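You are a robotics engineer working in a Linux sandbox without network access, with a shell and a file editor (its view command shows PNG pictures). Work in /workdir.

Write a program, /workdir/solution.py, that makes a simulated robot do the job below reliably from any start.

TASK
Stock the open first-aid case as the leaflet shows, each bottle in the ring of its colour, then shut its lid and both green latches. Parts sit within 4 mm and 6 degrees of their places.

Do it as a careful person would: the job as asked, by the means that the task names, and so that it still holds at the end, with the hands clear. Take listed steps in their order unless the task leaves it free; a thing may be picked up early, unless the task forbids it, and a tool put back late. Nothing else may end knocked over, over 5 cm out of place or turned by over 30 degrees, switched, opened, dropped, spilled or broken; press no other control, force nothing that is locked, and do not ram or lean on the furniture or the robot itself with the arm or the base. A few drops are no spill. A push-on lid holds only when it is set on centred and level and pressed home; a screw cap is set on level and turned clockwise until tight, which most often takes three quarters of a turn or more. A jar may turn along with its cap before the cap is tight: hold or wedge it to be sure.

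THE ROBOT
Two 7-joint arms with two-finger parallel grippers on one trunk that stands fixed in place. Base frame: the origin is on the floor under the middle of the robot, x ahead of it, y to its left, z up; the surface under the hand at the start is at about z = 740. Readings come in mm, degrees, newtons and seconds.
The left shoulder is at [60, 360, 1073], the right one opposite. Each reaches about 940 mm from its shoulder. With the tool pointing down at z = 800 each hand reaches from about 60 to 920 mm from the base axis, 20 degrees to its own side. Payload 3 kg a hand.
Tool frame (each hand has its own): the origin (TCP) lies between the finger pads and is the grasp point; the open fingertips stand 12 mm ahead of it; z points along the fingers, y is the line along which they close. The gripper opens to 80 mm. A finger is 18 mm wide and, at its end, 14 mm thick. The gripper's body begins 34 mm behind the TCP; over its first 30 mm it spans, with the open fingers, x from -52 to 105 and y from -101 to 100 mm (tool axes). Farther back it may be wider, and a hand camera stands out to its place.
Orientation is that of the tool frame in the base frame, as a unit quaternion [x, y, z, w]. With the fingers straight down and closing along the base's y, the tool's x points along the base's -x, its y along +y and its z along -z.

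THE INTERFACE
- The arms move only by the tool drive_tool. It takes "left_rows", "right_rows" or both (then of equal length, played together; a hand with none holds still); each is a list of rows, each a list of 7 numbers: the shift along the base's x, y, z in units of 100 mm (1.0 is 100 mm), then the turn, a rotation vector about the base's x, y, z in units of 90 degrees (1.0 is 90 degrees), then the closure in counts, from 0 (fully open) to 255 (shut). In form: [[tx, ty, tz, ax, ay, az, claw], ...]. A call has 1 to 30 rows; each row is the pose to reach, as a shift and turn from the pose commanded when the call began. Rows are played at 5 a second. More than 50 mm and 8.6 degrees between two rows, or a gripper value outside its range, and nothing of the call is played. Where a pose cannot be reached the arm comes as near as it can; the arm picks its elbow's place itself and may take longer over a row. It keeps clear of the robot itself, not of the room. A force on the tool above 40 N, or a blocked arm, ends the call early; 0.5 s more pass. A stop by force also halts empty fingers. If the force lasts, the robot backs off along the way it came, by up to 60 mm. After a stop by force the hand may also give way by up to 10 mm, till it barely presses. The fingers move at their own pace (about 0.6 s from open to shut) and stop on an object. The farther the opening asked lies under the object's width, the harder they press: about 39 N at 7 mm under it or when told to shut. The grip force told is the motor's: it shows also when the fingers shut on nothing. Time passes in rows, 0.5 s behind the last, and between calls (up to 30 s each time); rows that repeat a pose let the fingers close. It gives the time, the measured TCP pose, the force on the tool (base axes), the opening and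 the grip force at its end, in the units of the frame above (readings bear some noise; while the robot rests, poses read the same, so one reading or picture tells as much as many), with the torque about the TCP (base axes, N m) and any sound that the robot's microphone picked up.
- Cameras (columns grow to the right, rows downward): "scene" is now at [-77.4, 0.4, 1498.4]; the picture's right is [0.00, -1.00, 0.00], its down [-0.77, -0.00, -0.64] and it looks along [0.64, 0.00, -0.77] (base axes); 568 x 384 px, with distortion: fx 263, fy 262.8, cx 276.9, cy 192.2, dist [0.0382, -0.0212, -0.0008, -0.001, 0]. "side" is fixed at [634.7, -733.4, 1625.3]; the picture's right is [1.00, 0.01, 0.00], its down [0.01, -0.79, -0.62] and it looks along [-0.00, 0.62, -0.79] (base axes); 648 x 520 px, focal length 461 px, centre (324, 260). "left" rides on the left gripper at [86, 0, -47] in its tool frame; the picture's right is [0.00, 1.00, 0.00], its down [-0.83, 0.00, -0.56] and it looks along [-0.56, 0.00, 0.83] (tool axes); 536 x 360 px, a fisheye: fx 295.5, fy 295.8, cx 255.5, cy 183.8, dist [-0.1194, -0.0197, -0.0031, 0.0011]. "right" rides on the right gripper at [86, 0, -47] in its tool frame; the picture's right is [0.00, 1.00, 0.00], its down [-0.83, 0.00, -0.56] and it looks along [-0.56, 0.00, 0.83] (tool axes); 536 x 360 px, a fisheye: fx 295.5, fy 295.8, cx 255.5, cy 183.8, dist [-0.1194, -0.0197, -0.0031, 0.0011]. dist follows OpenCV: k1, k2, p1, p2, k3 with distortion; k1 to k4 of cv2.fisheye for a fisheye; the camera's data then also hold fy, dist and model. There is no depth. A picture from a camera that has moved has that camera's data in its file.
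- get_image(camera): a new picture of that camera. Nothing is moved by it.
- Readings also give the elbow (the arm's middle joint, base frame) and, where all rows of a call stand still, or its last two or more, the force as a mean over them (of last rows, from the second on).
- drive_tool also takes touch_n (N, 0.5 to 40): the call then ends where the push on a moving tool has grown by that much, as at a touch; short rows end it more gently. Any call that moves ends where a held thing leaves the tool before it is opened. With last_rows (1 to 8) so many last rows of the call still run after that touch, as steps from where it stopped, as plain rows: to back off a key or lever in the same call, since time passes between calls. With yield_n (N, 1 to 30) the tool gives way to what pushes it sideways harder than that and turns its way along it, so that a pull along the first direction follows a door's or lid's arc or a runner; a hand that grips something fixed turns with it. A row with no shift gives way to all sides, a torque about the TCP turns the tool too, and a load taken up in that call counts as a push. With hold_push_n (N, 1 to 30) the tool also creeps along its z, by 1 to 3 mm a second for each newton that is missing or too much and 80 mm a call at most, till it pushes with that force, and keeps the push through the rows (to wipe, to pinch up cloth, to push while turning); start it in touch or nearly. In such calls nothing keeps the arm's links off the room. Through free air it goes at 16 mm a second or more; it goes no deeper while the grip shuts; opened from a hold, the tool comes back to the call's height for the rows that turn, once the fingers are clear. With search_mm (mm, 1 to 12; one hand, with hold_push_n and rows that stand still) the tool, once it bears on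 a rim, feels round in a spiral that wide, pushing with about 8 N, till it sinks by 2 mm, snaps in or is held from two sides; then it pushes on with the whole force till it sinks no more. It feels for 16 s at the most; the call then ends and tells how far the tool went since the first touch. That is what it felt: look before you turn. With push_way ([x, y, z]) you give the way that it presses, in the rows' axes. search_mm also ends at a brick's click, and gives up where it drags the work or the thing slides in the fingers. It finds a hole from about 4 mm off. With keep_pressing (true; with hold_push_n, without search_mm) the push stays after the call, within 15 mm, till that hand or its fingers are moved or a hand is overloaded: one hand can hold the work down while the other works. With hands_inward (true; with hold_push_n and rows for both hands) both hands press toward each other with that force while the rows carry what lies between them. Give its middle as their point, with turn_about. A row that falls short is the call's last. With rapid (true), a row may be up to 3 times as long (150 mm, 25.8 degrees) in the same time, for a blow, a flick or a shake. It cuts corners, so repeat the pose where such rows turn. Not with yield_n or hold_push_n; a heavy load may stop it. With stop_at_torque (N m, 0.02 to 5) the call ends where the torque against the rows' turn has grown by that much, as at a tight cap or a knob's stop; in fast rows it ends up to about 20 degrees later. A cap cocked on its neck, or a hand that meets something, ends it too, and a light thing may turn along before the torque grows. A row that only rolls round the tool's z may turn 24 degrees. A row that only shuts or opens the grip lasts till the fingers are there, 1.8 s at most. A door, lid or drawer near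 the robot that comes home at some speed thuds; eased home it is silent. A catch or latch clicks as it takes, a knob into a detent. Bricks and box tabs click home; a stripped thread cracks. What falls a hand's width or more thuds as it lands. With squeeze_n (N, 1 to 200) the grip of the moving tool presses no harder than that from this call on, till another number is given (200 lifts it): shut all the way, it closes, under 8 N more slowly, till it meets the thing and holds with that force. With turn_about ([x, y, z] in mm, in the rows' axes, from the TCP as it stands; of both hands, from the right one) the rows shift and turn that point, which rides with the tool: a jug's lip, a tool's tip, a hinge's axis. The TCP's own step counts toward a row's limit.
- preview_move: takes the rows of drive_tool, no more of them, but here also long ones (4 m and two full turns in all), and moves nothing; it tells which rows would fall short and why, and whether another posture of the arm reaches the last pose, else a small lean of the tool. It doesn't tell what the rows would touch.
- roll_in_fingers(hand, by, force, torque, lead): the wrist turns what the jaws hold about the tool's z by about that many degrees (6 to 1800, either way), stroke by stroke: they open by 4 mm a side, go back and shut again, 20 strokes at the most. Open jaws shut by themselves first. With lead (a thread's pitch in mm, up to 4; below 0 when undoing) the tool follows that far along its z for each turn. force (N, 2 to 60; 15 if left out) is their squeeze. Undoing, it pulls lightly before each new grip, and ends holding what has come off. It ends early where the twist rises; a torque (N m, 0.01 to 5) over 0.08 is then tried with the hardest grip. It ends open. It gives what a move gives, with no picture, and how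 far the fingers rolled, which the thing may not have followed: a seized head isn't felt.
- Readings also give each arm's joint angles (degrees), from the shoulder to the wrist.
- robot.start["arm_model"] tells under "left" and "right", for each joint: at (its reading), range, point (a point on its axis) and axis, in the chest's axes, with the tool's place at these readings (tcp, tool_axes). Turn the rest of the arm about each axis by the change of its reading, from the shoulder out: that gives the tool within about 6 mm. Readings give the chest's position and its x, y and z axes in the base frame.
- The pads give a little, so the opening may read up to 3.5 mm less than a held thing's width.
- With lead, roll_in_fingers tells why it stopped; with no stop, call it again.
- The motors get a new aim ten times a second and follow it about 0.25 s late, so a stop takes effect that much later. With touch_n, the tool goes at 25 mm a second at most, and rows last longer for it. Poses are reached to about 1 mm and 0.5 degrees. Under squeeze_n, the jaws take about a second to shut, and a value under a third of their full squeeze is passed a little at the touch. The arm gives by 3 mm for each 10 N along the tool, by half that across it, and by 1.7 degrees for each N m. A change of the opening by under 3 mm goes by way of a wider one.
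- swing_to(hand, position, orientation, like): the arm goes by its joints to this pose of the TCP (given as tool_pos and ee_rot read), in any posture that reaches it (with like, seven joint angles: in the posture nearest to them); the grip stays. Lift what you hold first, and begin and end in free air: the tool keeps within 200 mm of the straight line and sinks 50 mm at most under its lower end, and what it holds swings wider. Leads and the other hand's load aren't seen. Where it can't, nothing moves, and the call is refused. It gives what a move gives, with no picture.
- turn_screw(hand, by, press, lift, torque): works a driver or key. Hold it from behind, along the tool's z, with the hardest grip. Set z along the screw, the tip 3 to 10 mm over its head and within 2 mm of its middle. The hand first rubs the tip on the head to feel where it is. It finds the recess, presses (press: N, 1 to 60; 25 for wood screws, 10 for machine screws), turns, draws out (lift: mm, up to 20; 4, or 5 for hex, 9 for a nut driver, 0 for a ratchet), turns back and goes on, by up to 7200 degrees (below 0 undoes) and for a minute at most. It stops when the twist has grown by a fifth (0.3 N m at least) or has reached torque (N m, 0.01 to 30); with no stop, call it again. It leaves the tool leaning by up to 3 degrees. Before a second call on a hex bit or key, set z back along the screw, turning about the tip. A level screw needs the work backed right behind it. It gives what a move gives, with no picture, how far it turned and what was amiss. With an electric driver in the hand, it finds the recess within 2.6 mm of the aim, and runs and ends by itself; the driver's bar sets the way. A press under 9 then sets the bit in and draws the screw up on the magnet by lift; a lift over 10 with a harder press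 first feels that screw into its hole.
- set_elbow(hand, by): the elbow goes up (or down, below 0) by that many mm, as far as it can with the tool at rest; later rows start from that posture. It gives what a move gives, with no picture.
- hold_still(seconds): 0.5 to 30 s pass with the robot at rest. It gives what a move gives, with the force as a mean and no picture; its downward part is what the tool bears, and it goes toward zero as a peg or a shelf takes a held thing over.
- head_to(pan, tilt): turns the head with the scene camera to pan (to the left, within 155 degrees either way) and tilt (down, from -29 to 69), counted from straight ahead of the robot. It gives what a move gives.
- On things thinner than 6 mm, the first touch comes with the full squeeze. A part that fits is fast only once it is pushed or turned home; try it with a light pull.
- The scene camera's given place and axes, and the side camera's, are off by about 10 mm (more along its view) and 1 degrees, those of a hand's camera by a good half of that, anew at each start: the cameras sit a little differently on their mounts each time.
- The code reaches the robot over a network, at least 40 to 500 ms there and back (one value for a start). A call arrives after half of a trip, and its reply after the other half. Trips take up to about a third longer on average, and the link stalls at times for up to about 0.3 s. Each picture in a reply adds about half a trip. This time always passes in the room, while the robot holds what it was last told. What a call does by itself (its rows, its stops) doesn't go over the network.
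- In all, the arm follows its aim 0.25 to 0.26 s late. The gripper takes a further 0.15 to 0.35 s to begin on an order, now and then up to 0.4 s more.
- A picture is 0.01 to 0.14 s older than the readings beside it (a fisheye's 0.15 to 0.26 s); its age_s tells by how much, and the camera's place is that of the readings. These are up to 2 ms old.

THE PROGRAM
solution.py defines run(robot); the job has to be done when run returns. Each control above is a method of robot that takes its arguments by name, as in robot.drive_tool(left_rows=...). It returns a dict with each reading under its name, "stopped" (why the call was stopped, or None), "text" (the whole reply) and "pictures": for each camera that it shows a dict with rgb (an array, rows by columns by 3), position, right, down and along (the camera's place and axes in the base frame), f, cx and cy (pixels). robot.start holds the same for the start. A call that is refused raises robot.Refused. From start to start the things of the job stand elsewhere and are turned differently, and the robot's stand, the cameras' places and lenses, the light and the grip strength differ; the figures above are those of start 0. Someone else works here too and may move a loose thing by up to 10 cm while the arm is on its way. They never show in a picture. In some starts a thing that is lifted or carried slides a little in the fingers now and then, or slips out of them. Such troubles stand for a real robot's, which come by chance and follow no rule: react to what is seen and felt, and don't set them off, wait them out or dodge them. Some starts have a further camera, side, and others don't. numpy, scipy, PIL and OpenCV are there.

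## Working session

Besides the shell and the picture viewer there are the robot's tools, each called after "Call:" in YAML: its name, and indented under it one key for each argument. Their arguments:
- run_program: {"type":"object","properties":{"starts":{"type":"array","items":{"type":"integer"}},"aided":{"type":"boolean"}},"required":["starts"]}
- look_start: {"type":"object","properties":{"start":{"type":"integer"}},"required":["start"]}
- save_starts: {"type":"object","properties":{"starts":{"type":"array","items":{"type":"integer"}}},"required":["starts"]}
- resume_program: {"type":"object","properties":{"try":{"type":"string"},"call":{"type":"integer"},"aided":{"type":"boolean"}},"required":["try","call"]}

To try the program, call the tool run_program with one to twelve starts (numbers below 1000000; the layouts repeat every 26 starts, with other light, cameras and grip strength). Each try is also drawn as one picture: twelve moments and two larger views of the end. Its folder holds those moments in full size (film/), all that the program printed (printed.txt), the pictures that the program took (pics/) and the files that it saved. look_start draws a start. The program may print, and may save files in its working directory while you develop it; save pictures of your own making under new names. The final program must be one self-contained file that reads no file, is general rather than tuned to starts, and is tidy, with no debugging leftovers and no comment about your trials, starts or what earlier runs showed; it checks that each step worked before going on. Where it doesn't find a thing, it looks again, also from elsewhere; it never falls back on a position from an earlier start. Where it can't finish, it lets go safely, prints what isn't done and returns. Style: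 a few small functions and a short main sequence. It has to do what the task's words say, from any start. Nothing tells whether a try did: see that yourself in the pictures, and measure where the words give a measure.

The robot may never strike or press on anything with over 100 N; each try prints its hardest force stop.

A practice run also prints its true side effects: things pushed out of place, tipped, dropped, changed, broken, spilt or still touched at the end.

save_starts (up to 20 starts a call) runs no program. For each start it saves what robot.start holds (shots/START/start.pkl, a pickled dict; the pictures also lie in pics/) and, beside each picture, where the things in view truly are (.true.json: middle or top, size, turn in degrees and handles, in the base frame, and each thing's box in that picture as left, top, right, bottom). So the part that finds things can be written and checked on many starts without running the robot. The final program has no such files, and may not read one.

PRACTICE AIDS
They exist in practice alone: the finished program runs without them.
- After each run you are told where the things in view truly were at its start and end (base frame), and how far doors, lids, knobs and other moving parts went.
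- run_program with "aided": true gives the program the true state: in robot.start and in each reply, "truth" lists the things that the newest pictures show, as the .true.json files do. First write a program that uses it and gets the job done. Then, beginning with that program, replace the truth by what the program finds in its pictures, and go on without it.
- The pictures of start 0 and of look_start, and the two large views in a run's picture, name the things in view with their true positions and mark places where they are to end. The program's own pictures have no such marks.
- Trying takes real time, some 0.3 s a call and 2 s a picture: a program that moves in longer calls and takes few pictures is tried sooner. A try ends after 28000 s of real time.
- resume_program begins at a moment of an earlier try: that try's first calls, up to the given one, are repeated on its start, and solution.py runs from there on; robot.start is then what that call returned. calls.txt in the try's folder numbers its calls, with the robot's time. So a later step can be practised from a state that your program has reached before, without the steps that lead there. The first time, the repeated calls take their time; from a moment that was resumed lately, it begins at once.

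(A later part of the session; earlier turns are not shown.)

```bash
cd /workdir && wc -l src/*.py && cat mk.sh lg.sh ed.py
```

```text
    72 src/a_geometry.py
   275 src/b_parts.py
    87 src/c_kin.py
   186 src/d_arm.py
   194 src/e_view.py
   109 src/f_find.py
   204 src/g_plan.py
   250 src/h_world.py
    78 src/i_way.py
   297 src/j_handle.py
   108 src/k_stock.py
   101 src/l_shut.py
    73 src/m_main.py
  2034 total
cd /workdir; cat src/*.py z_dev.py > solution.py; python -c "import ast;ast.parse(open('solution.py').read())"; python -m pyflakes solution.py 2>/dev/null | head
# usage: lg.sh run from to
awk -v a=$2 -v b=$3 '{t=$1+0} t>=a&&t<=b' /workdir/runs/*$1/log.txt | sed 's/-0\.0/0/g; s/ 0\.0/ 0/g; s/stopped: stopped in row [0-9]* ([a-z ]*): the force on the tool changed.* w=/touch w=/; s/; the commanded pose[^=]*w=/ w=/' | cut -c1-${4:-140}
import glob
def sub(f,a,b,n=1):
    p=glob.glob(f'/workdir/src/{f}_*.py')[0] if len(f)==1 else f;s=open(p).read()
    assert s.count(a)==n,(f,s.count(a),a[:60])
    open(p,'w').write(s.replace(a,b))
def fun(f,name,new):
    "replace a top-level def"
    import re
    p=glob.glob(f'/workdir/src/{f}_*.py')[0];s=open(p).read()
    m=re.search(r'^def '+name+r'\(.*?(?=^\S|\Z)',s[0:],re.S|re.M) ;i=m.start();m2=re.search(r'\n\n\n(?=\S|\Z)|\n\n\Z|\Z',s[i:])
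    j=i+m2.end();open(p,'w').write(s[:i]+(new.strip('\n')+'\n\n\n' if new.strip() else '')+s[j:])
```

```bash
cd /workdir && cat src/a_geometry.py src/b_parts.py
```

```text
"""Stocks the first-aid case as its leaflet shows, then shuts the lid and both latches.

Lengths are in mm, angles in degrees and forces in N. A pose is a 4 x 4 matrix.
"""
import time
from contextlib import contextmanager
from copy import copy
from itertools import product, repeat

import cv2
import numpy as np
from numpy.linalg import inv, norm
from scipy.ndimage import distance_transform_edt
from scipy.spatial import cKDTree
from scipy.spatial.transform import Rotation

TABLE = 740.0
UP = np.array([0.0, 0.0, 1.0])


class Trouble(Exception):
    """A step did not work."""


# ---------------------------------------------------------------- poses

def shift(x=0.0, y=0.0, z=0.0):
    pose = np.eye(4)
    pose[:3, 3] = x, y, z
    return pose


def turn(x=0.0, y=0.0, z=0.0):
    pose = np.eye(4)
    pose[:3, :3] = cv2.Rodrigues(np.radians([x, y, z]))[0]
    return pose


def moved(pose, points):
    return np.asarray(points, float) @ pose[:3, :3].T + pose[:3, 3]


def nudged(pose, step):
    """The pose shifted by step[:3] and turned on the spot by step[3:], both in the outer frame."""
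    out = turn(*step[3:]) @ pose
    out[:3, 3] = pose[:3, 3] + step[:3]
    return out


def step_to(start, end):
    """The step that nudges one pose into another."""
    spin = Rotation.from_matrix(end[:3, :3] @ start[:3, :3].T).as_rotvec(degrees=True)
    return np.r_[end[:3, 3] - start[:3, 3], spin]


def yaw_of(pose):
    return np.degrees(np.arctan2(pose[1, 0], pose[0, 0]))


def angle(a, b):
    return np.degrees(np.arccos(np.clip(np.dot(a, b) / norm(a) / norm(b), -1, 1)))


def unit(vectors):
    return vectors / (norm(vectors, axis=-1, keepdims=True) + 1e-12)


def downward(yaw=0.0, pitch=0.0):
    """Fingers down, with the hand camera looking toward yaw and the fingers pitched that way."""
    return turn(z=yaw) @ turn(y=180 - pitch)


# ---------------------------------------------------------------- the parts

def block(colour, x, y, heights, half_x, half_y, corner=0.0, wall=0.0):
    """An upright prism with a rounded rectangle as its outline, hollow if it has a wall."""
    return colour, (x, y, *heights, half_x, half_y, corner, wall)


def disc(colour, x, y, heights, radius, wall=0.0):
    return block(colour, x, y, heights, radius, radius, radius, wall)


def outline(half_x, half_y, corner, spacing):
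    """Evenly spaced points round a rounded rectangle, and the outward normals there."""
    corner, points, normals = max(corner, 0), [], []
    centres = np.array([(1, 1), (-1, 1), (-1, -1), (1, -1), (1, 1)]) * [half_x - corner, half_y - corner]
    for quarter in range(4):
        for bend, length in ((1, corner * np.pi / 2), (0, norm(centres[quarter + 1] - centres[quarter]))):
            count = max(int(length / spacing + 0.9), 2 * (length > 2))
            shares = (np.arange(count) + 0.5) / max(count, 1)
            heading = (quarter + shares ** bend) * np.pi / 2
            normals.append(np.c_[np.cos(heading), np.sin(heading)])
            points.append(centres[quarter] + corner * normals[-1]
                          + np.outer(shares * (1 - bend), centres[quarter + 1] - centres[quarter]))
    return np.vstack(points), np.vstack(normals)


def spread(low, high, spacing):
    return np.linspace(low, high, int(np.ceil((high - low) / spacing)) + 1)


def at_heights(points, directions, heights):
    """Rows of a point and a direction, repeated at each height."""
    directions = np.broadcast_to(directions, (len(points), 3))
    return np.vstack([np.c_[points, np.full(len(points), height), directions] for height in heights])


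class Shape:
    """A rigid body made of upright prisms, with points on its skin and on its edges."""

    def __init__(self, *pieces, spacing=4.0):
        self.pieces = np.array([piece for _, piece in pieces], float)
        skins, rims, colours, self.flanks = [], [], [], []
        for colour, (x, y, low, high, half_x, half_y, corner, wall) in pieces:
            for inset, way in ((0, 1), (wall, -1))[:1 + (wall > 0)]:
                points, out = outline(half_x - inset, half_y - inset, corner - inset, spacing)
                points, out = points + (x, y), np.c_[out * way, np.zeros(len(out))]
                skins.append(at_heights(points, out, spread(low, high, spacing)))
                rims.append(at_heights(points, np.cross(out, UP), (low, high)))
            for inset in np.arange(1, wall or min(half_x, half_y), spacing):
                points = outline(half_x - inset, half_y - inset, corner - inset, spacing)[0] + (x, y)
                skins += [at_heights(points, UP, [high]), at_heights(points, -UP, [low])]
            colours += [colour] * (sum(map(len, skins)) - len(colours))
            if high - low > 9:
                self.flanks.append((outline(half_x, half_y, corner, 0.5)[0] + (x, y), spread(low + 2, high - 2, spacing)))
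        skin, normals = np.hsplit(np.vstack(skins), 2)
        bare = self.distance(skin + normals * 0.1) > 0
        self.skin, self.normals, self.colours = skin[bare], normals[bare], np.array(colours)[bare]
        rims = np.vstack(rims)
        self.rims = np.delete(rims, cKDTree(rims[:, :3]).query_pairs(0.45, output_type="ndarray")[:, 0], axis=0)
        self.middle = (self.skin.min(0) + self.skin.max(0)) / 2
        self.size = np.ptp(self.skin, axis=0)

    def distance(self, points):
        """How far points are from the shape; negative inside."""
        x, y, low, high, half_x, half_y, corner, wall = self.pieces.T
        beyond = np.array([abs(points[:, :1] - x) - half_x, abs(points[:, 1:2] - y) - half_y]) + corner
        flat = norm(np.maximum(beyond, 0), axis=0) + np.minimum(beyond.max(0), 0) - corner
        beyond = np.array([np.where(wall > 0, np.maximum(flat, -flat - wall), flat),
                           np.maximum(low - points[:, 2:], points[:, 2:] - high)])
        return (norm(np.maximum(beyond, 0), axis=0) + np.minimum(beyond.max(0), 0)).min(1)

    def edges(self, eye):
        """Points on the rims and on the outlines seen from the eye, and the directions of the edges there."""
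        rows = [self.rims]
        for points, heights in self.flanks:
            bearings = (points - eye[:2]) @ [1, 1j]
            bearings = np.angle(bearings / bearings.mean())
            rows.append(at_heights(points[[bearings.argmin(), bearings.argmax()]], UP, heights))
        return np.hsplit(np.vstack(rows), 2)

    def hides(self, eye, points):
        """Which of the points the shape hides from the eye."""
        hidden, rays, radius = np.zeros(len(points), bool), unit(points - eye) + 1e-9, norm(self.size) / 2
        near = norm(np.cross(rays, self.middle - eye), axis=1) < radius
        if near.any():
            rays, depths = rays[near].T[..., None], norm(points[near] - eye, axis=1)[:, None]
            x, y, low, high, half_x, half_y, corner, wall = self.pieces.T
            flat = np.hypot(rays[0], rays[1])
            closest = ((x - eye[0]) * rays[0] + (y - eye[1]) * rays[1]) / flat
            aside = (x - eye[0]) ** 2 + (y - eye[1]) ** 2 - closest ** 2
            middles = np.array([(x - eye[0]) / rays[0], (y - eye[1]) / rays[1], closest / flat])
            spans = []
            for inset in (0.05, wall - 0.05):
                chord = np.sqrt(np.maximum((np.hypot(half_x - corner, half_y - corner) + corner - inset) ** 2 - aside, 0))
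                halves = np.array([(half_x - inset) / abs(rays[0]), (half_y - inset) / abs(rays[1]), chord / flat])
                spans += [(middles - halves).max(0), (middles + halves).min(0)]
            levels = (low - eye[2]) / rays[2], (high - eye[2]) / rays[2]
            enter = np.maximum(np.maximum(spans[0], np.minimum(*levels)), 0)
            enter = np.where((wall > 0) & (enter > spans[2]) & (enter < spans[3]), spans[3], enter)
            hidden[near] = (np.minimum(np.minimum(spans[1], np.maximum(*levels)), depths - 0.5) > enter).any(1)
        return hidden


def bottle_shape(colour, radius, height):
    shape = Shape(disc(colour, 0, 0, (2.2, height - 34), radius), disc("white", 0, 0, (height - 20, height), 13),
                  disc(colour, 0, 0, (0, height - 26), radius / 2 + 5.5))
    shape.rims = shape.rims[abs(shape.rims[:, 2] - height + 30) > 5]
    return shape


def roll_shape(colour):
    return Shape(disc(colour, 0, 0, (0.3, 24.3), 18, 3), disc("plain", 0, 0, (0.2, 24.4), 15, 1.7),
                 *[disc("white", 0, 0, ends, 15, 1.7) for ends in ((0, 0.2), (24.4, 24.6))], spacing=3)


SIDES = (-1, 1)
RINGS = {"brown": (-26.7, -26, 20), "blue": (26.7, 26, 20), "yellow": (21.3, -51, 25.1), "white": (-21.3, 51, 25.1)}
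CASE = Shape(
    block("white", 0, 0, (0, 75), 138.5, 83.25, 10, 2.8), block("white", 0, 0, (0, 4), 136.5, 81.25, 8),
    *[block("white", x + 3.5 * side, 78 * end, (4, top), 1.5, 3) for x, top in ((-52, 45), (34, 70))
      for side in SIDES for end in SIDES],
    *[block("white", x, 78 * end, (4, 48), 2.5, 3) for x in (-123.5, 16.5) for end in SIDES],
    *[block("white", 80 * side, -85.5, (64, 73), 20, 2.8) for side in SIDES],
    *[block("white", 80 * side, 88, (70, 79), 17.5, 5.5) for side in SIDES])
LID = Shape(block("plain", 0, -90, (0, 59), 138.5, 83.25, 10, 2), block("plain", 0, -90, (57, 59), 138.5, 83.25, 10),
            block("green", 0, -90, (59, 83), 46, 4), spacing=6)
LID_RIM = Shape(block("green", 0, -90, (0, 1.5), 138.5, 83.25, 10, 2))
LATCH = Shape(block("green", 0, 0, (-40, 3), 22.5, 2), block("green", 0, 3.5, (-34, -31), 22.5, 3))
CARRIER = Shape(block("mint", 0, 0, (0, 4), 47, 79, 6), disc("mint", 0, 0, (4, 88), 7),
                *[disc(colour, x, y, (4, 23), radius, 2.75) for colour, (x, y, radius) in RINGS.items()])
TRAY = Shape(
    block("mint", 0, 0, (4, 21), 81, 79, 7, 1.8), block("mint", 0, 0, (0, 4), 79.5, 77.5, 6),
    disc("mint", 14, 0, (4, 63), 7), disc("mint", 53, 0, (4, 16), 22.5, 3),
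    *[disc("mint", 53, 50 * end, (4, 46), 12.5) for end in SIDES],
    *[block("mint", x + 16.2 * side, 0, (4, 16), 1.2, 40) for x in (-56, -16) for side in SIDES],
    *[block("mint", x, 65.5 * end, (4, 16), 10, 1.2) for x in (-56, -16) for end in SIDES])
RACK_PIECES = [block("plain", 0, 0, (0, 6), 50, 39.5), *[block("plain", 0, y, (6, 20), 50, 3) for y in (-30, -20, 20, 30)]]
RACK = Shape(*RACK_PIECES)
FULL_RACK = Shape(*RACK_PIECES, block("green", 0, -25, (6, 48), 79, 1.5), block("green", 0, 25, (6, 74), 79, 1.5))
BANDAGE = Shape(disc("plain", 0, 0, (0.2, 47.8), 18.5), *[disc("beige", 0, 0, ends, 18.5) for ends in ((0, 0.2), (47.8, 48))])
GAUZE = Shape(disc("white", 0, 0, (-61, 61), 11), *[disc(colour, 0, 0, (low, high), 14.3) for colour, low, high in (
    ("white", -57.5, -54.7), ("blue", -54.7, -43.5), ("white", -43.5, 43.5), ("blue", 43.5, 54.7), ("white", 54.7, 57.5))])
CARTON = Shape(block("teal", 0, 0, (0, 39.9), 26, 71), block("white", 0, 8, (39.9, 40.1), 26, 16.5),
               block("yellow", 0, -63.75, (39.9, 40.1), 26, 7.25))
WIPES = Shape(block("blue", 0, 0, (0, 21.4), 25.5, 59.9, 3), block("blue", 0, 0, (21.4, 27), 26, 61.2, 4),
              block("white", 0, 0, (28.7, 28.9), 20.3, 45.3))


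class Part:
    """A thing, with the pose where it was last seen. It moves along with its base, if it has one."""

    def __init__(self, name, shape, offset=None, base=None):
        self.name, self.shape, self.offset, self.base = name, shape, offset, base
        self.lost, self.searches, self.round, self.imprint = offset is None, 0, False, None

    @property
    def pose(self):
        return self.offset if self.base is None else self.base.pose @ self.offset

    @pose.setter
    def pose(self, pose):
        self.offset = pose if self.base is None else inv(self.base.pose) @ pose

    @property
    def centred(self):
        return self.pose @ shift(*self.shape.middle)

    @property
    def middle(self):
        return self.centred[:3, 3]

    @property
    def skin(self):
        return moved(self.pose, self.shape.skin)

    def gap_to(self, pose):
        """How far any point of it would move on taking another pose."""
        return norm(moved(pose, self.shape.skin) - self.skin, axis=1).max()

    def put_on(self, base):
        self.base, self.pose = base, self.pose

    def nudge(self, step):
        self.pose = nudged(self.centred, step) @ shift(*-self.shape.middle)

    def hides(self, eye, points):
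        inward = inv(self.pose)
        return self.shape.hides(moved(inward, eye), moved(inward, points))


ONE_WAY = [np.eye(4)]
TWO_WAYS = [np.eye(4), turn(z=180)]
ROUND = [turn(z=yaw) for yaw in range(0, 360, 15)]
PITCHES = (0, 10, -10, 20, -20, 30, -30, 40, -40, 50, -50, 60)


def pitched(holds):
    """The grips that some holds give when the hand is pitched, cheapest first. Each is a cost and a tool pose."""
    return sorted([(cost + (pitch / 15) ** 2, hold @ turn(y=-pitch)) for cost, hold in holds for pitch in PITCHES],
                  key=lambda grip: grip[0])


class Item(Part):
    """A thing to stock. It belongs at a seat in its host, and looks the same when turned by any of its twins.
    Where the fingers have no room at the seat, it may be let go up to drop mm higher and leeway mm along
    the host's x. It may be picked up tipped by play degrees."""

    def __init__(self, name, shape, host, seat, twins, width, holds, lies=ONE_WAY, drop=0, leeway=0.0, play=0.0):
        super().__init__(name, shape)
        self.host, self.seat, self.twins, self.width, self.lies = host, seat, twins, width, lies
        self.drop, self.round, self.thin, self.grips = drop, len(twins) >= len(ROUND), width < 5, pitched(holds)
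        self.berths = [shift(aside) @ seat @ twin for aside in {0.0, leeway} for twin in twins]
        self.takes = [(abs(tip), twin @ turn(x=tip)) for tip in {0.0, play, -play} for twin in twins]

    def miss(self):
        """How far the item is from its seat, in mm and in degrees."""
        seat = self.host.pose @ self.seat
        if self.round:
            tilt = min(angle((seat @ twin)[:3, 2], self.pose[:3, 2]) for twin in self.twins)
        else:
            tilt = min(norm(step_to(seat @ twin, self.pose)[3:]) for twin in self.twins)
        return np.array([norm(moved(seat, self.shape.middle) - self.middle), tilt])

    @property
    def seated(self):
        return not self.lost and self.base is self.host and (self.miss() < (3.0, 4.5)).all()


def either_end(height):
    return ROUND + [shift(z=height) @ turn(x=180) @ twin for twin in ROUND]


def on_side(radius, height):
    return shift(z=radius) @ turn(x=90) @ shift(z=-height / 2)


def leaflet_steps(case):
    """The things to stock, step by step as the leaflet shows them."""
    def divider(name, x, height):
        holds = [(abs(along) / 12, shift(along, 0, height - 2) @ downward()) for along in (0, 25, -25, 50, -50, 68, -68)]
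        return Item(name, Shape(block("green", 0, 0, (0, height), 79, 1.5)), case, shift(x, 0, 4) @ turn(z=90),
                    TWO_WAYS, 3, holds, [on_side(1.5, height)], drop=22, play=3.5)

    def pack(name, shape, x, leeway):
        holds = [(abs(along) / 8, shift(0, along, shape.size[2] + 1) @ downward(90)) for along in (0, 20, -20)]
        return Item(name, shape, case, shift(x, 0, 4), TWO_WAYS, 52, holds, drop=36, leeway=leeway)

    def holder(name, shape, seat, x, height):
        return Item(name, shape, case, seat, ONE_WAY, 14, [(0, shift(x, 0, height) @ twin @ downward()) for twin in ROUND])

    def bottle(name, colour, radius, height):
        return Item(name + " bottle", bottle_shape(colour, radius, height), carrier, shift(*RINGS[colour][:2], 4), ROUND,
                    26, [(0, shift(z=height - 8) @ downward())], ONE_WAY + [on_side(radius, height)])

    def gauze(x):
        holds = [(abs(along) / 8, turn(x=-90) @ shift(0, along, 5) @ downward(90)) for along in (0, 20, -20, 40, -40)]
        return Item("gauze bandage", GAUZE, tray, shift(x, 0, 4) @ on_side(14, 0), either_end(0), 28, holds,
                    [on_side(14, 0)], drop=28, leeway=2.0)

    def roll(name, shape, y, z, grip_height, drop):
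        width, _, height = shape.size
        return Item(name + " roll", shape, tray, shift(53, y, z), either_end(height), width,
                    [(0, shift(z=grip_height) @ downward())], ONE_WAY + [on_side(width / 2, height)], drop=drop)

    carrier = holder("bottle carrier", CARRIER, shift(86.2, 0, 4), 0, 74)
    tray = holder("tray", TRAY, shift(-53.5, 0, 48), 14, 52)
    tapes = ("blue", roll_shape("blue"), 50), ("pink", roll_shape("pink"), -50)
    return [[divider("low divider", -52, 42), divider("tall divider", 34, 68)],
            [pack("syrup carton", CARTON, -95, 2.2), pack("wipes pack", WIPES, -9, -1.8)], [carrier],
            [bottle("iodine", "brown", 16.5, 88), bottle("saline", "blue", 16.5, 96),
             bottle("lotion", "yellow", 21.5, 98), bottle("spirit", "white", 21.5, 116)],
            [tray], [gauze(-16), gauze(-56)], [roll(*tape, 4, 20, 26) for tape in tapes],
            [roll(*tape, 28.6, 20, 6) for tape in tapes] + [roll("beige", BANDAGE, 0, 4, 41, 4)]]
```

```bash
cd /workdir && cat src/c_kin.py src/d_arm.py src/e_view.py
```

```text
# ---------------------------------------------------------------- the arms' geometry

LINKS = [(0, 0, 0), (0, 0, -90), (0, 316, 90), (82.5, 0, 90), (-82.5, 384, -90), (0, 0, 90), (88, 0, 90)]
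LINK_POSES = [turn(x=twist) @ shift(length, 0, offset) for length, offset, twist in LINKS]
FLANGE_TO_TOOL = shift(z=207) @ turn(z=180)


def joint_pose(index, radians):
    """The poses of a link in the frame of the one before, for an array of joint angles."""
    spin = np.tile(np.eye(4), (len(radians), 1, 1))
    spin[:, 0, 0] = spin[:, 1, 1] = np.cos(radians)
    spin[:, 1, 0], spin[:, 0, 1] = np.sin(radians), -np.sin(radians)
    return LINK_POSES[index] @ spin


class Chain:
    """Forward and inverse kinematics of one arm. A posture is seven angles as the robot reads them."""

    def __init__(self, start, side):
        model = start["arm_model"][side]
        mirror = 1 if side == "right" else -1
        self.signs = np.array([mirror, 1, mirror, -1, mirror, -1, mirror])
        self.zeros = np.array([0, 0, 0, 0, 0, 180, 0])
        self.shoulder = np.add(start["chest position"], model["point"][0]).round()
        self.low, self.high = np.array(model["range"]).T

    def frames(self, postures):
        """The poses of the seven links and the tool, for each posture."""
        radians = np.radians(np.atleast_2d(postures) * self.signs + self.zeros)
        poses = [shift(*self.shoulder)]
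        for index in range(7):
            poses.append(poses[-1] @ joint_pose(index, radians[:, index]))
        return np.stack(poses[1:] + [poses[-1] @ FLANGE_TO_TOOL], axis=1)

    def tool(self, posture):
        return self.frames(posture)[0, -1]

    def slack(self, postures):
        """How far the joint nearest to its end is from it."""
        return np.minimum(postures - self.low, self.high - postures).min(axis=-1)

    def postures(self, pose):
        """Postures that reach a tool pose, sampled along the last joint."""
        roll = np.radians(np.tile(np.arange(self.low[6], self.high[6], 4.0), 2) * self.signs[6])
        wrist = pose @ inv(FLANGE_TO_TOOL) @ inv(joint_pose(6, roll))
        back = (inv(wrist) @ np.r_[self.shoulder, 1])[:, :3]
        upper, fore = np.hypot(316, 82.5), np.hypot(384, 82.5)
        with np.errstate(invalid="ignore"):
            bend = np.arccos(((back ** 2).sum(1) - upper ** 2 - fore ** 2) / (2 * upper * fore))
            elbow = -bend - np.arctan2(82.5, 316) - np.arctan2(82.5, 384)
            across = 82.5 - 82.5 * np.cos(elbow) - 316 * np.sin(elbow)
            along = 82.5 * np.sin(elbow) - 316 * np.cos(elbow) - 384
            twist = np.arcsin(back[:, 2] / across)
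        twist[len(twist) // 2:] = np.pi - twist[len(twist) // 2:]
        nod = np.arctan2(along, across * np.cos(twist)) - np.arctan2(back[:, 1], back[:, 0])
        lower = joint_pose(3, elbow) @ joint_pose(4, twist) @ joint_pose(5, nod)
        top = wrist[:, :3, :3] @ lower[:, :3, :3].transpose(0, 2, 1)
        first = np.c_[np.arctan2(top[:, 1, 2], top[:, 0, 2]), np.arccos(np.clip(top[:, 2, 2], -1, 1)),
                      np.arctan2(top[:, 2, 1], -top[:, 2, 0]), elbow, twist, nod, roll]
        second = first * [1, -1, 1, 1, 1, 1, 1] + [np.pi, 0, np.pi, 0, 0, 0, 0]
        found = (np.degrees(np.r_[first, second]) - self.zeros) * self.signs
        found = (found[np.isfinite(found).all(1)] - self.low) % 360 + self.low
        return found[self.slack(found) > 3]

    def follow(self, posture, goal):
        """The postures that the arm passes when the tool is driven straight to a pose, or None."""
        start = self.tool(posture)
        whole = step_to(start, goal)
        count = int(max(norm(whole[:3]) / 12, norm(whole[3:]) / 4)) + 1
        path = [np.array(posture, float)]
        for share in np.arange(1, count + 1) / count:
            posture, aim = path[-1], nudged(start, whole * share)
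            for _ in range(8):
                frames = self.frames(posture)[0]
                miss = step_to(frames[-1], aim)
                if norm(miss) < 0.3:
                    break
                axes = frames[:7, :3, 2] * self.signs[:, None]
                levers = np.cross(axes, frames[-1, :3, 3] - frames[:7, :3, 3]) / 1000
                change = np.linalg.pinv(np.c_[levers, axes].T) @ np.r_[np.degrees(miss[:3] / 1000), miss[3:]]
                posture = posture + change / max(1, abs(change).max() / 8)
            if norm(miss) > 0.5 or self.slack(posture) < 1.5:
                return None
            path.append(posture)


# ---------------------------------------------------------------- moving an arm

CAMERA = shift(85.8, 0, -47.25) @ turn(y=-34.21) @ turn(z=90)
LINK_BALLS = np.array([                       # link, centre, radius; for the right arm
    (2, 0, 0, -200, 62), (2, 0, 0, -90, 62), (3, 0, 0, 55, 64), (3, 0, 0, -55, 64), (3, -82, 90, 0, 62),
    (4, 0, 0, -235, 58), (4, 0, 25, -180, 56), (4, 0, 70, -135, 46), (4, 0, 88, -88, 42),
    (4, 0, 85, -42, 48), (4, 0, 72, 0, 56), (5, 0, 0, -17, 53), (5, 0, 0, 17, 53), (5, 45, 0, 0, 52),
    (5, 88, 38, 0, 52), (6, 0, 0, 15, 48), (6, 0, 0, 70, 54)], float)
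HAND_BALLS = [(7, 0, 62, -70, 62), (7, 0, -62, -70, 62), (7, 0, 0, -40, 68), (7, 90, 0, -62, 36)]
HAND_BOXES = np.array([                       # x, y and z ranges in the tool frame
    (-20, 20, -102, 102, -62, -34), (-26, 26, -104, 104, -118, -62), (-34, 34, -90, 90, -148, -108),
    (-52, -20, -17, 17, -82, -43), (20, 80, -6, 6, -100, -66)], float)
CAMERA_BOX = np.array((74, 112, -14, 14, -84, -47), float)
FINGER_BOXES = np.array([(-9, 9, 0, 14, -6, 12), (-9.5, 9.5, 4, 17.5, -11, -6), (-10, 10, 4, 22, -17, -11),
                         (-11, 11, 4, 26.5, -34, -17)])
AMPLE = 25.0


def box_distance(boxes, points):
    """The least distance between any of the boxes and any of the points; negative inside."""
    low, high, points = boxes.T[0::2, :, None], boxes.T[1::2, :, None], np.ascontiguousarray(points.T)
    points = points.compress(((points > low.min(1) - 28) & (points < high.max(1) + 28)).all(0), axis=1)[:, None]
    beyond = np.maximum(low - points, points - high)
    return (norm(np.maximum(beyond, 0), axis=0) + np.minimum(beyond.max(0), 0)).min(initial=np.inf)


def finger_boxes(opening):
    one = FINGER_BOXES + np.array([0, 0, 1, 1, 0, 0]) * opening / 2
    return np.r_[one, one[:, [0, 1, 3, 2, 4, 5]] * [1, 1, -1, -1, 1, 1]]


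class Space:
    """The obstacles around one arm, as points. Room is the clearance, less a margin for the coarser parts.
    Only so many ways are tried in one space."""

    def __init__(self, arm, points):
        self.arm, self.points = arm, np.asfortranarray(np.r_[points, [(0, 0, 0)]])
        self.tree = cKDTree(self.points, balanced_tree=False)
        self.fingers = finger_boxes(arm.width)
        self.load = moved(arm.held.offset, arm.held.shape.skin[::3]) if arm.held else ()
        self.body = np.r_[HAND_BOXES, [CAMERA_BOX + np.repeat(arm.mount[:3, 3] - CAMERA[:3, 3], 2)]]
        self.others, self.other_radii = arm.other.balls(arm.other.parked)
        self.patience = repeat(True, 2500)

    def as_it_stands(self):
        """The same with the other arm where it is now, rather than parked."""
        space = copy(self)
        space.others = self.arm.other.balls(self.arm.other.posture)[0]
        return space

    def with_hand(self, opening, load=()):
        space = copy(self)
        space.fingers, space.load = finger_boxes(opening), load
        return space

    def clears(self, points):
        """Whether the hand keeps off some points in its own frame."""
        return min(box_distance(self.body, points), box_distance(self.fingers, points)) > 2

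    def load_room(self, pose):
        if not len(self.load):
            return AMPLE
        points = moved(pose, self.load)
        return min(self.tree.query(points, distance_upper_bound=AMPLE + 5)[0].min(), points[:, 2].min() - TABLE) - 4

    def hand_room(self, pose):
        near = moved(inv(pose), self.points[(abs(self.points - moved(pose, (10, 0, -60))) < 160).all(1)])
        room = min(AMPLE, self.load_room(pose))
        for boxes, margin in ((self.fingers, 0), (self.body, 2)):
            lowest = np.minimum(boxes[:, 0::2] * pose[2, :3], boxes[:, 1::2] * pose[2, :3]).sum(1).min() + pose[2, 3]
            room = min(room, box_distance(boxes, near) - margin, (lowest - TABLE - margin) * 2)
        return room

    def link_room(self, postures):
        centres, radii = self.arm.balls(postures)
        links = len(LINK_BALLS)
        gaps = self.tree.query(centres[:, :links], distance_upper_bound=100)[0]
        gaps = (np.minimum(gaps, centres[:, :links, 2] - TABLE) - radii[:links]).min(1)
        apart = norm(centres[:, :, None] - self.others[0], axis=3) - radii[:, None] - self.other_radii
        return np.minimum(np.minimum(gaps - 6, apart.min((1, 2)) - 10), AMPLE)

    def room(self, postures, enough=0.0):
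        """The least room along a path; the search ends early once it is under enough."""
        room = self.link_room(postures).min()
        for pose in self.arm.chain.frames(postures)[:, -1]:
            if room < enough:
                break
            room = min(room, self.hand_room(pose))
        return room


class Arm:
    """One arm with its gripper and camera."""

    def __init__(self, robot, side):
        self.robot, self.side, self.other = robot, side, None
        self.chain = Chain(robot.start, side)
        self.mirror = self.chain.signs[0]
        self.parked = min(self.chain.postures(shift(330, -380 * self.mirror, 1230) @ downward()), key=self.awkwardness)
        self.mount, self.white = CAMERA, None
        self.claw, self.held, self.clicks = 0.0, None, 0
        self.read(robot.start)
        self.aim = self.pose

    def read(self, reply):
        self.posture = np.array(reply[self.side + "_joint angles"], float)
        self.pose = shift(*reply[self.side + "_tool_pos"])
        self.pose[:3, :3] = Rotation.from_quat(reply[self.side + "_ee_rot"]).as_matrix()
        self.force = np.array(reply[self.side + "_ft_force"], float)
        self.width = reply[self.side + "_gripper_width"]

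    def note(self, reply):
        """Takes over a reply's readings and tells why the call was stopped, if it was."""
        self.read(reply)
        self.other.read(reply)
        self.clicks += sum(line.count("click") for line in reply["text"].splitlines() if line.startswith("heard"))
        return reply["stopped"]

    def balls(self, postures):
        """Spheres that cover the arm: their centres for each posture, and their radii."""
        balls = np.r_[LINK_BALLS, HAND_BALLS]
        balls[balls[:, 0] == 4, 2] *= self.mirror
        frames = self.chain.frames(postures)[:, balls[:, 0].astype(int)]
        return np.einsum("nbij,bj->nbi", frames[..., :3, :3], balls[:, 1:4]) + frames[..., :3, 3], balls[:, 4]

    def awkwardness(self, postures):
        """Grows with a low elbow, a folded wrist, a stretched arm and joints near their ends."""
        postures = np.atleast_2d(postures)
        first, _, third, elbow, twist, nod, _ = postures.T
        return ((abs(first) + abs(third)) / 60 + abs(twist) / 45 + np.maximum(20 - self.chain.slack(postures), 0) / 4
                + np.maximum(50 - elbow, 0) / 6 + np.maximum(nod - 125, 0) / 5)

    def drive(self, *goals, pace=30.0, rest=0, **options):
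        """Moves the tool in straight lines through poses, by pace mm a row. Tells why it stopped early."""
        poses, last = [], self.aim
        for goal in goals:
            step = step_to(last, goal)
            count = int(max(norm(step[:3]) / pace, norm(step[3:]) / min(7, pace * 0.6))) + 1
            poses += [nudged(last, step * share) for share in np.arange(1, count + 1) / count]
            last = goal
        poses += [last] * rest
        for first in range(0, len(poses), 30):
            batch = poses[first:first + 30]
            rows = [(step_to(self.aim, pose) / np.repeat([100, 90], 3)).tolist() + [self.claw] for pose in batch]
            stopped = self.note(self.robot.drive_tool(**{self.side + "_rows": rows}, **options))
            if stopped or norm(step_to(self.pose, batch[-1])) > 8:
                self.aim = self.pose
                return stopped or "the arm fell short"
            self.aim = batch[-1]
        return None

    def move(self, *goals, **options):
        """Like drive, for a way that should be free."""
        stopped = self.drive(*goals, **options)
        if stopped:
            raise Trouble(f"a move was stopped: {stopped}")

    def jaws(self, opening, squeeze=200):
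        self.claw = float(np.clip(255 * (1 - opening / 80), 0, 255))
        self.drive(rest=4, squeeze_n=squeeze)

    def swing(self, posture):
        pose = self.chain.tool(posture)
        try:
            stopped = self.note(self.robot.swing_to(
                hand=self.side, position=pose[:3, 3].tolist(), like=posture.tolist(),
                orientation=Rotation.from_matrix(pose[:3, :3]).as_quat().tolist()))
        except self.robot.Refused as refusal:
            raise Trouble(f"a swing was refused: {refusal}") from None
        self.aim = self.pose if stopped else pose
        if stopped:
            raise Trouble(f"a swing was stopped: {stopped}")

    def look(self):
        self.note(self.robot.hold_still(seconds=0.5))
        view = View(self.robot.get_image(camera=self.side)["pictures"][self.side], self)
        self.pose = view.tool
        return view

    def looking(self, target, yaw, dip, distance):
        """The tool pose from which the camera looks at a point, toward yaw and down by dip."""
        pose = downward(yaw, 55.8 - dip)
        pose[:3, 3] = target - moved(pose @ self.mount, (0, 0, distance))
        return pose


# ---------------------------------------------------------------- measuring in pictures

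def sample(image, pixels, way=cv2.INTER_LINEAR):
    """The image's values at an array of pixels."""
    flat = pixels.reshape(-1, 2).astype(np.float32)
    grid = np.resize(flat, (len(flat) // 1000 + 1, 1000, 2)) if len(flat) else np.zeros((1, 1, 2), np.float32)
    values = cv2.remap(image, grid, None, way, borderMode=cv2.BORDER_REPLICATE)
    return values.reshape(-1, *image.shape[2:])[:len(flat)].reshape(*pixels.shape[:-1], *image.shape[2:])


class View:
    """A picture from a hand's camera."""

    def __init__(self, picture, arm):
        self.arm, self.rgb = arm, picture["rgb"].astype(np.float32)
        self.focal, self.centre = np.array([picture["f"], picture["fy"]]), np.array([picture["cx"], picture["cy"]])
        self.bulge = np.r_[1, picture["dist"]][::-1]
        axes = np.transpose([picture["right"], picture["down"], picture["along"]])
        self.tool = arm.pose.copy()
        self.tool[:3, :3] = Rotation.from_matrix(axes @ CAMERA[:3, :3].T).as_matrix()
        self.usable = np.zeros(self.rgb.shape[:2], np.float32)
        cv2.circle(self.usable[4:-4, 4:-4], (self.centre - 4).astype(int), 250, 1, -1)
        self.open = self.usable.copy()
        self.cover(self.tool, finger_boxes(arm.width))
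        if moved(inv(self.tool @ arm.mount), arm.other.pose[:3, 3])[2] > 120:
            self.cover(arm.other.pose, np.r_[finger_boxes(arm.other.width), HAND_BOXES, [CAMERA_BOX]])

    def cover(self, pose, boxes):
        """Takes what some boxes hide out of the open part of the picture."""
        for box in boxes + np.tile([-2.0, 2.0], 3):
            corners = self.project(moved(pose, list(product(*box.reshape(3, 2)))))
            cv2.fillConvexPoly(self.open, cv2.convexHull(corners.astype(np.int32)), 0)

    @property
    def eye(self):
        return (self.tool @ self.arm.mount)[:3, 3]

    def project(self, points):
        local = moved(inv(self.tool @ self.arm.mount), points)
        aside = np.hypot(local[..., 0], local[..., 1]) + 1e-9
        slant = np.minimum(np.arctan2(aside, local[..., 2]), 1.35)
        return local[..., :2] * (slant * np.polyval(self.bulge, slant ** 2) / aside)[..., None] * self.focal + self.centre

    def sees(self, points, parts):
        seen = sample(self.open, self.project(points)) > 0.99
        for part in parts:
            seen[seen] = ~part.hides(self.eye, points[seen])
        return seen

    def edges(self, part, others):
        """The points of the part's edges that are in sight, and their directions, in the part's frame."""
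        known = part.base is self.arm and part.imprint
        points, directions = known or part.shape.edges(moved(inv(part.pose), self.eye))
        seen = self.sees(moved(part.pose, points), others if known else [part, *others])
        return points[seen], directions[seen]

    def imprint(self, part, others):
        """Like edges, but just as this picture shows them, print and all."""
        facing = (unit(moved(inv(part.pose), self.eye) - part.shape.skin) * part.shape.normals).sum(1)
        seen = self.sees(part.skin, [part, *others]) & (facing > 0.35)
        skin, normals = part.shape.skin[seen], part.shape.normals[seen]
        level = unit(np.cross(normals, (0.01, 0, 1)))
        groups = self.edges(part, others), (skin, level), (skin, np.cross(normals, level))
        points, directions = map(np.vstack, zip(*groups))
        _, slopes, places, weights = self.match(part.pose, (points, directions), 4)
        points = points + slopes * (places / (slopes ** 2).sum(1))[:, None] @ part.pose[:3, :3]
        return points[weights > 0.6], directions[weights > 0.6]

    def profiles(self, pose, edges, reach):
        """Reads the picture across a model's edges. Gives the model's points, how many pixels each moves across
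        its edge for a step along each axis, and for each half pixel the strength and place of an edge there."""
        points = moved(pose, edges[0])
        pixels = self.project(points)
        slopes = (self.project(points[:, None] + np.eye(3) * 0.01) - pixels[:, None]) / 0.01
        along = unit(np.einsum("ni,nij->nj", edges[1] @ pose[:3, :3].T, slopes))
        across = along[:, ::-1] * [1, -1]
        offsets = np.arange(-reach - 1, reach + 1.01, 0.5)
        strips = pixels[:, None] + across[:, None] * offsets[:, None] + np.multiply.outer([-1.2, 0, 1.2], along[:, None])
        colours = sample(self.rgb, strips, cv2.INTER_CUBIC).mean(0)
        steps = norm(colours[:, 2:] - colours[:, :-2], axis=2) / (colours[:, 1:-1].mean(2) + 30)
        before, here, after = steps[:, :-2], steps[:, 1:-1], steps[:, 2:]
        places = offsets[2:-2] + np.clip((after - before) / (2 * here - before - after + 1e-6), -1, 1) / 4
        peaks = np.where((here >= before) & (here > after), here, 0) * sample(self.usable, pixels)[:, None]
        return points, np.einsum("nij,nj->ni", slopes, across), peaks, places

    def match(self, pose, edges, reach):
        """Like profiles, but ends with the place of the likeliest edge for each point, and how sure that is."""
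        points, slopes, peaks, places = self.profiles(pose, edges, reach)
        best = np.arange(len(points)), (np.sqrt(peaks) * np.exp(-(places / reach) ** 2)).argmax(1)
        return points, slopes, places[best], sureness(peaks[best])


def sureness(strength):
    return strength ** 2 / (strength ** 2 + 0.07 ** 2)


def leverage(points, slopes, pivot):
    """How far edge points move in the picture for each component of a step about a pivot."""
    return np.c_[slopes, np.radians(np.cross(points - pivot, slopes))]


def robust_step(rows, misses, weights, scale, stiffness, rest):
    """The step that best cancels the misses, drawn toward rest by a stiffness matrix."""
    step = np.zeros(rows.shape[1])
    for _ in range(5):
        weighted = rows.T * (weights / (1 + ((misses - rows @ step) / scale) ** 2))
        step = np.linalg.solve(weighted @ rows + stiffness, weighted @ misses + stiffness @ rest)
    return step


FLAT = np.array([6, 6, 0.01, 0.005, 0.005, 4])


def scan(part, views, others, freedom):
    """Tries many steps of the part at once, and takes the one that brings most of its edges onto the pictures'."""
    steps = np.random.default_rng(0).uniform(-1, 1, (1200, 6)) * np.linspace(0, 1, 1200)[:, None] ** 0.2 @ freedom.T
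    votes = np.zeros(len(steps))
    for view in views:
        edges = view.edges(part, others)
        points, slopes, peaks, _ = view.profiles(part.pose, [row[::len(row) // 400 + 1] for row in edges], 24)
        if len(points):
            gains = cv2.GaussianBlur(np.pad(sureness(peaks), ((0, 0), (6, 6))), (9, 1), 1.6)
            columns = np.round(2 * leverage(points, slopes, part.middle) @ steps.T).astype(int) + gains.shape[1] // 2
            votes += np.take_along_axis(gains, columns.clip(0, gains.shape[1] - 1), 1).sum(0)
    part.nudge(steps[votes.argmax()])


def refine(part, views, others, freedom=FLAT, axes=np.eye(3), scans=(1, 0.4)):
    """Moves the part till its edges lie on those in the pictures. Freedom tells about how far it may shift
    along and turn round each of the axes. Gives the share of its edges that were found."""
    freedom, first = np.kron(np.eye(2), axes) * freedom, part.centred
    for share in scans:
        scan(part, views, others, freedom * share)
    edges = [view.edges(part, others) for view in views]
    for reach in (3, 2, 1.5, 1.5):
        points, slopes, misses, weights = map(np.concatenate, zip(
            *[view.match(part.pose, seen, reach) for view, seen in zip(views, edges)]))
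        part.nudge(robust_step(leverage(points, slopes, part.middle), misses, weights, reach / 3,
                               inv(freedom @ freedom.T), step_to(part.centred, first)))
    return (weights * (abs(misses) < 0.9)).sum() / (len(weights) + 5)


def track(part, views, others, freedom=FLAT, axes=np.eye(3)):
    """Like refine, for a part that most likely is still where it was."""
    first, fits = part.pose, []
    for bonus, scans in ((0.04, ()), (0, (1, 0.4))):
        part.pose = first
        fits.append((refine(part, views, others, freedom, axes, scans), bonus, part.pose))
    share, _, part.pose = max(fits, key=lambda fit: fit[0] + fit[1])
    return share


def pad_edges(outward=0.0):
    """Points on or beside the sharp edges of the open finger pads, and their directions, in the tool frame."""
    ends = np.array([[(8.6, 42, 10), (8.6, 48.5, 10)], [(8.6, 49.6, -4.5), (8.6, 49.5, 7)],
                     [(-8.6, 41, -5.3), (-8.6, 45.5, -5.45)]]) + np.array([[UP], [(0, 1, 0)], [-UP]]) * outward
    ends = np.r_[ends, ends * [1, -1, 1]]
    return np.vstack([np.linspace(*pair, 10) for pair in ends]), np.repeat(unit(ends[:, 1] - ends[:, 0]), 10, axis=0)


def find_pads(views):
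    """Shifts the camera on its hand till the dark finger pads fall where its pictures show them."""
    view, light = views[0], np.log(np.mean([view.rgb for view in views], axis=(0, 3)) + 10)
    steps = np.array(list(product(spread(-14, 14, 0.8), spread(-14, 14, 0.8), spread(-28, 28, 2)))) @ CAMERA[:3, :3].T
    inside, outside = (sample(light, view.project(moved(view.tool, pad_edges(way)[0][::3] - steps[:, None])))
                       for way in (-0.7, 0.7))
    view.arm.mount = shift(*steps[np.minimum(outside - inside, 0.6).sum(1).argmax()]) @ view.arm.mount


def calibrate(views, parts, reaches):
    """Finds how the cameras sit on their hands, together with the places of parts seen from many sides.
    Gives the share of the edges that were found."""
    arms = list(dict.fromkeys(view.arm for view in views))
    stiffness = np.diag(np.power(np.r_[np.tile((3, 3, 5, 0.3, 0.3, 0.3), len(arms)), np.tile(FLAT, len(parts))], -2.0))
    for reach in reaches:
        found = []
        for view in views:
            matches = [view.match(part.pose, view.edges(part, parts[:1]), reach) for part in parts]
            matches.append(view.match(view.tool, pad_edges(), 4))
            for index, (points, slopes, misses, weights) in enumerate(matches):
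                rows = np.zeros((len(points), len(arms) + len(parts), 6))
                rows[:, arms.index(view.arm)] = -leverage(points, slopes, view.eye) @ np.kron(np.eye(2), view.tool[:3, :3])
                if index < len(parts):
                    rows[:, len(arms) + index] = leverage(points, slopes, parts[index].pose[:3, 3])
                found.append((rows.reshape(len(points), len(stiffness)), misses, weights))
        rows, misses, weights = map(np.concatenate, zip(*found))
        steps = robust_step(rows, misses, weights, reach / 3, stiffness, np.zeros(len(stiffness))).reshape(-1, 6)
        for arm, step in zip(arms, steps):
            arm.mount = nudged(arm.mount, step)
        for part, step in zip(parts, steps[len(arms):]):
            part.pose = nudged(part.pose, step)
    return (weights * (abs(misses) < 0.9)).mean()
```

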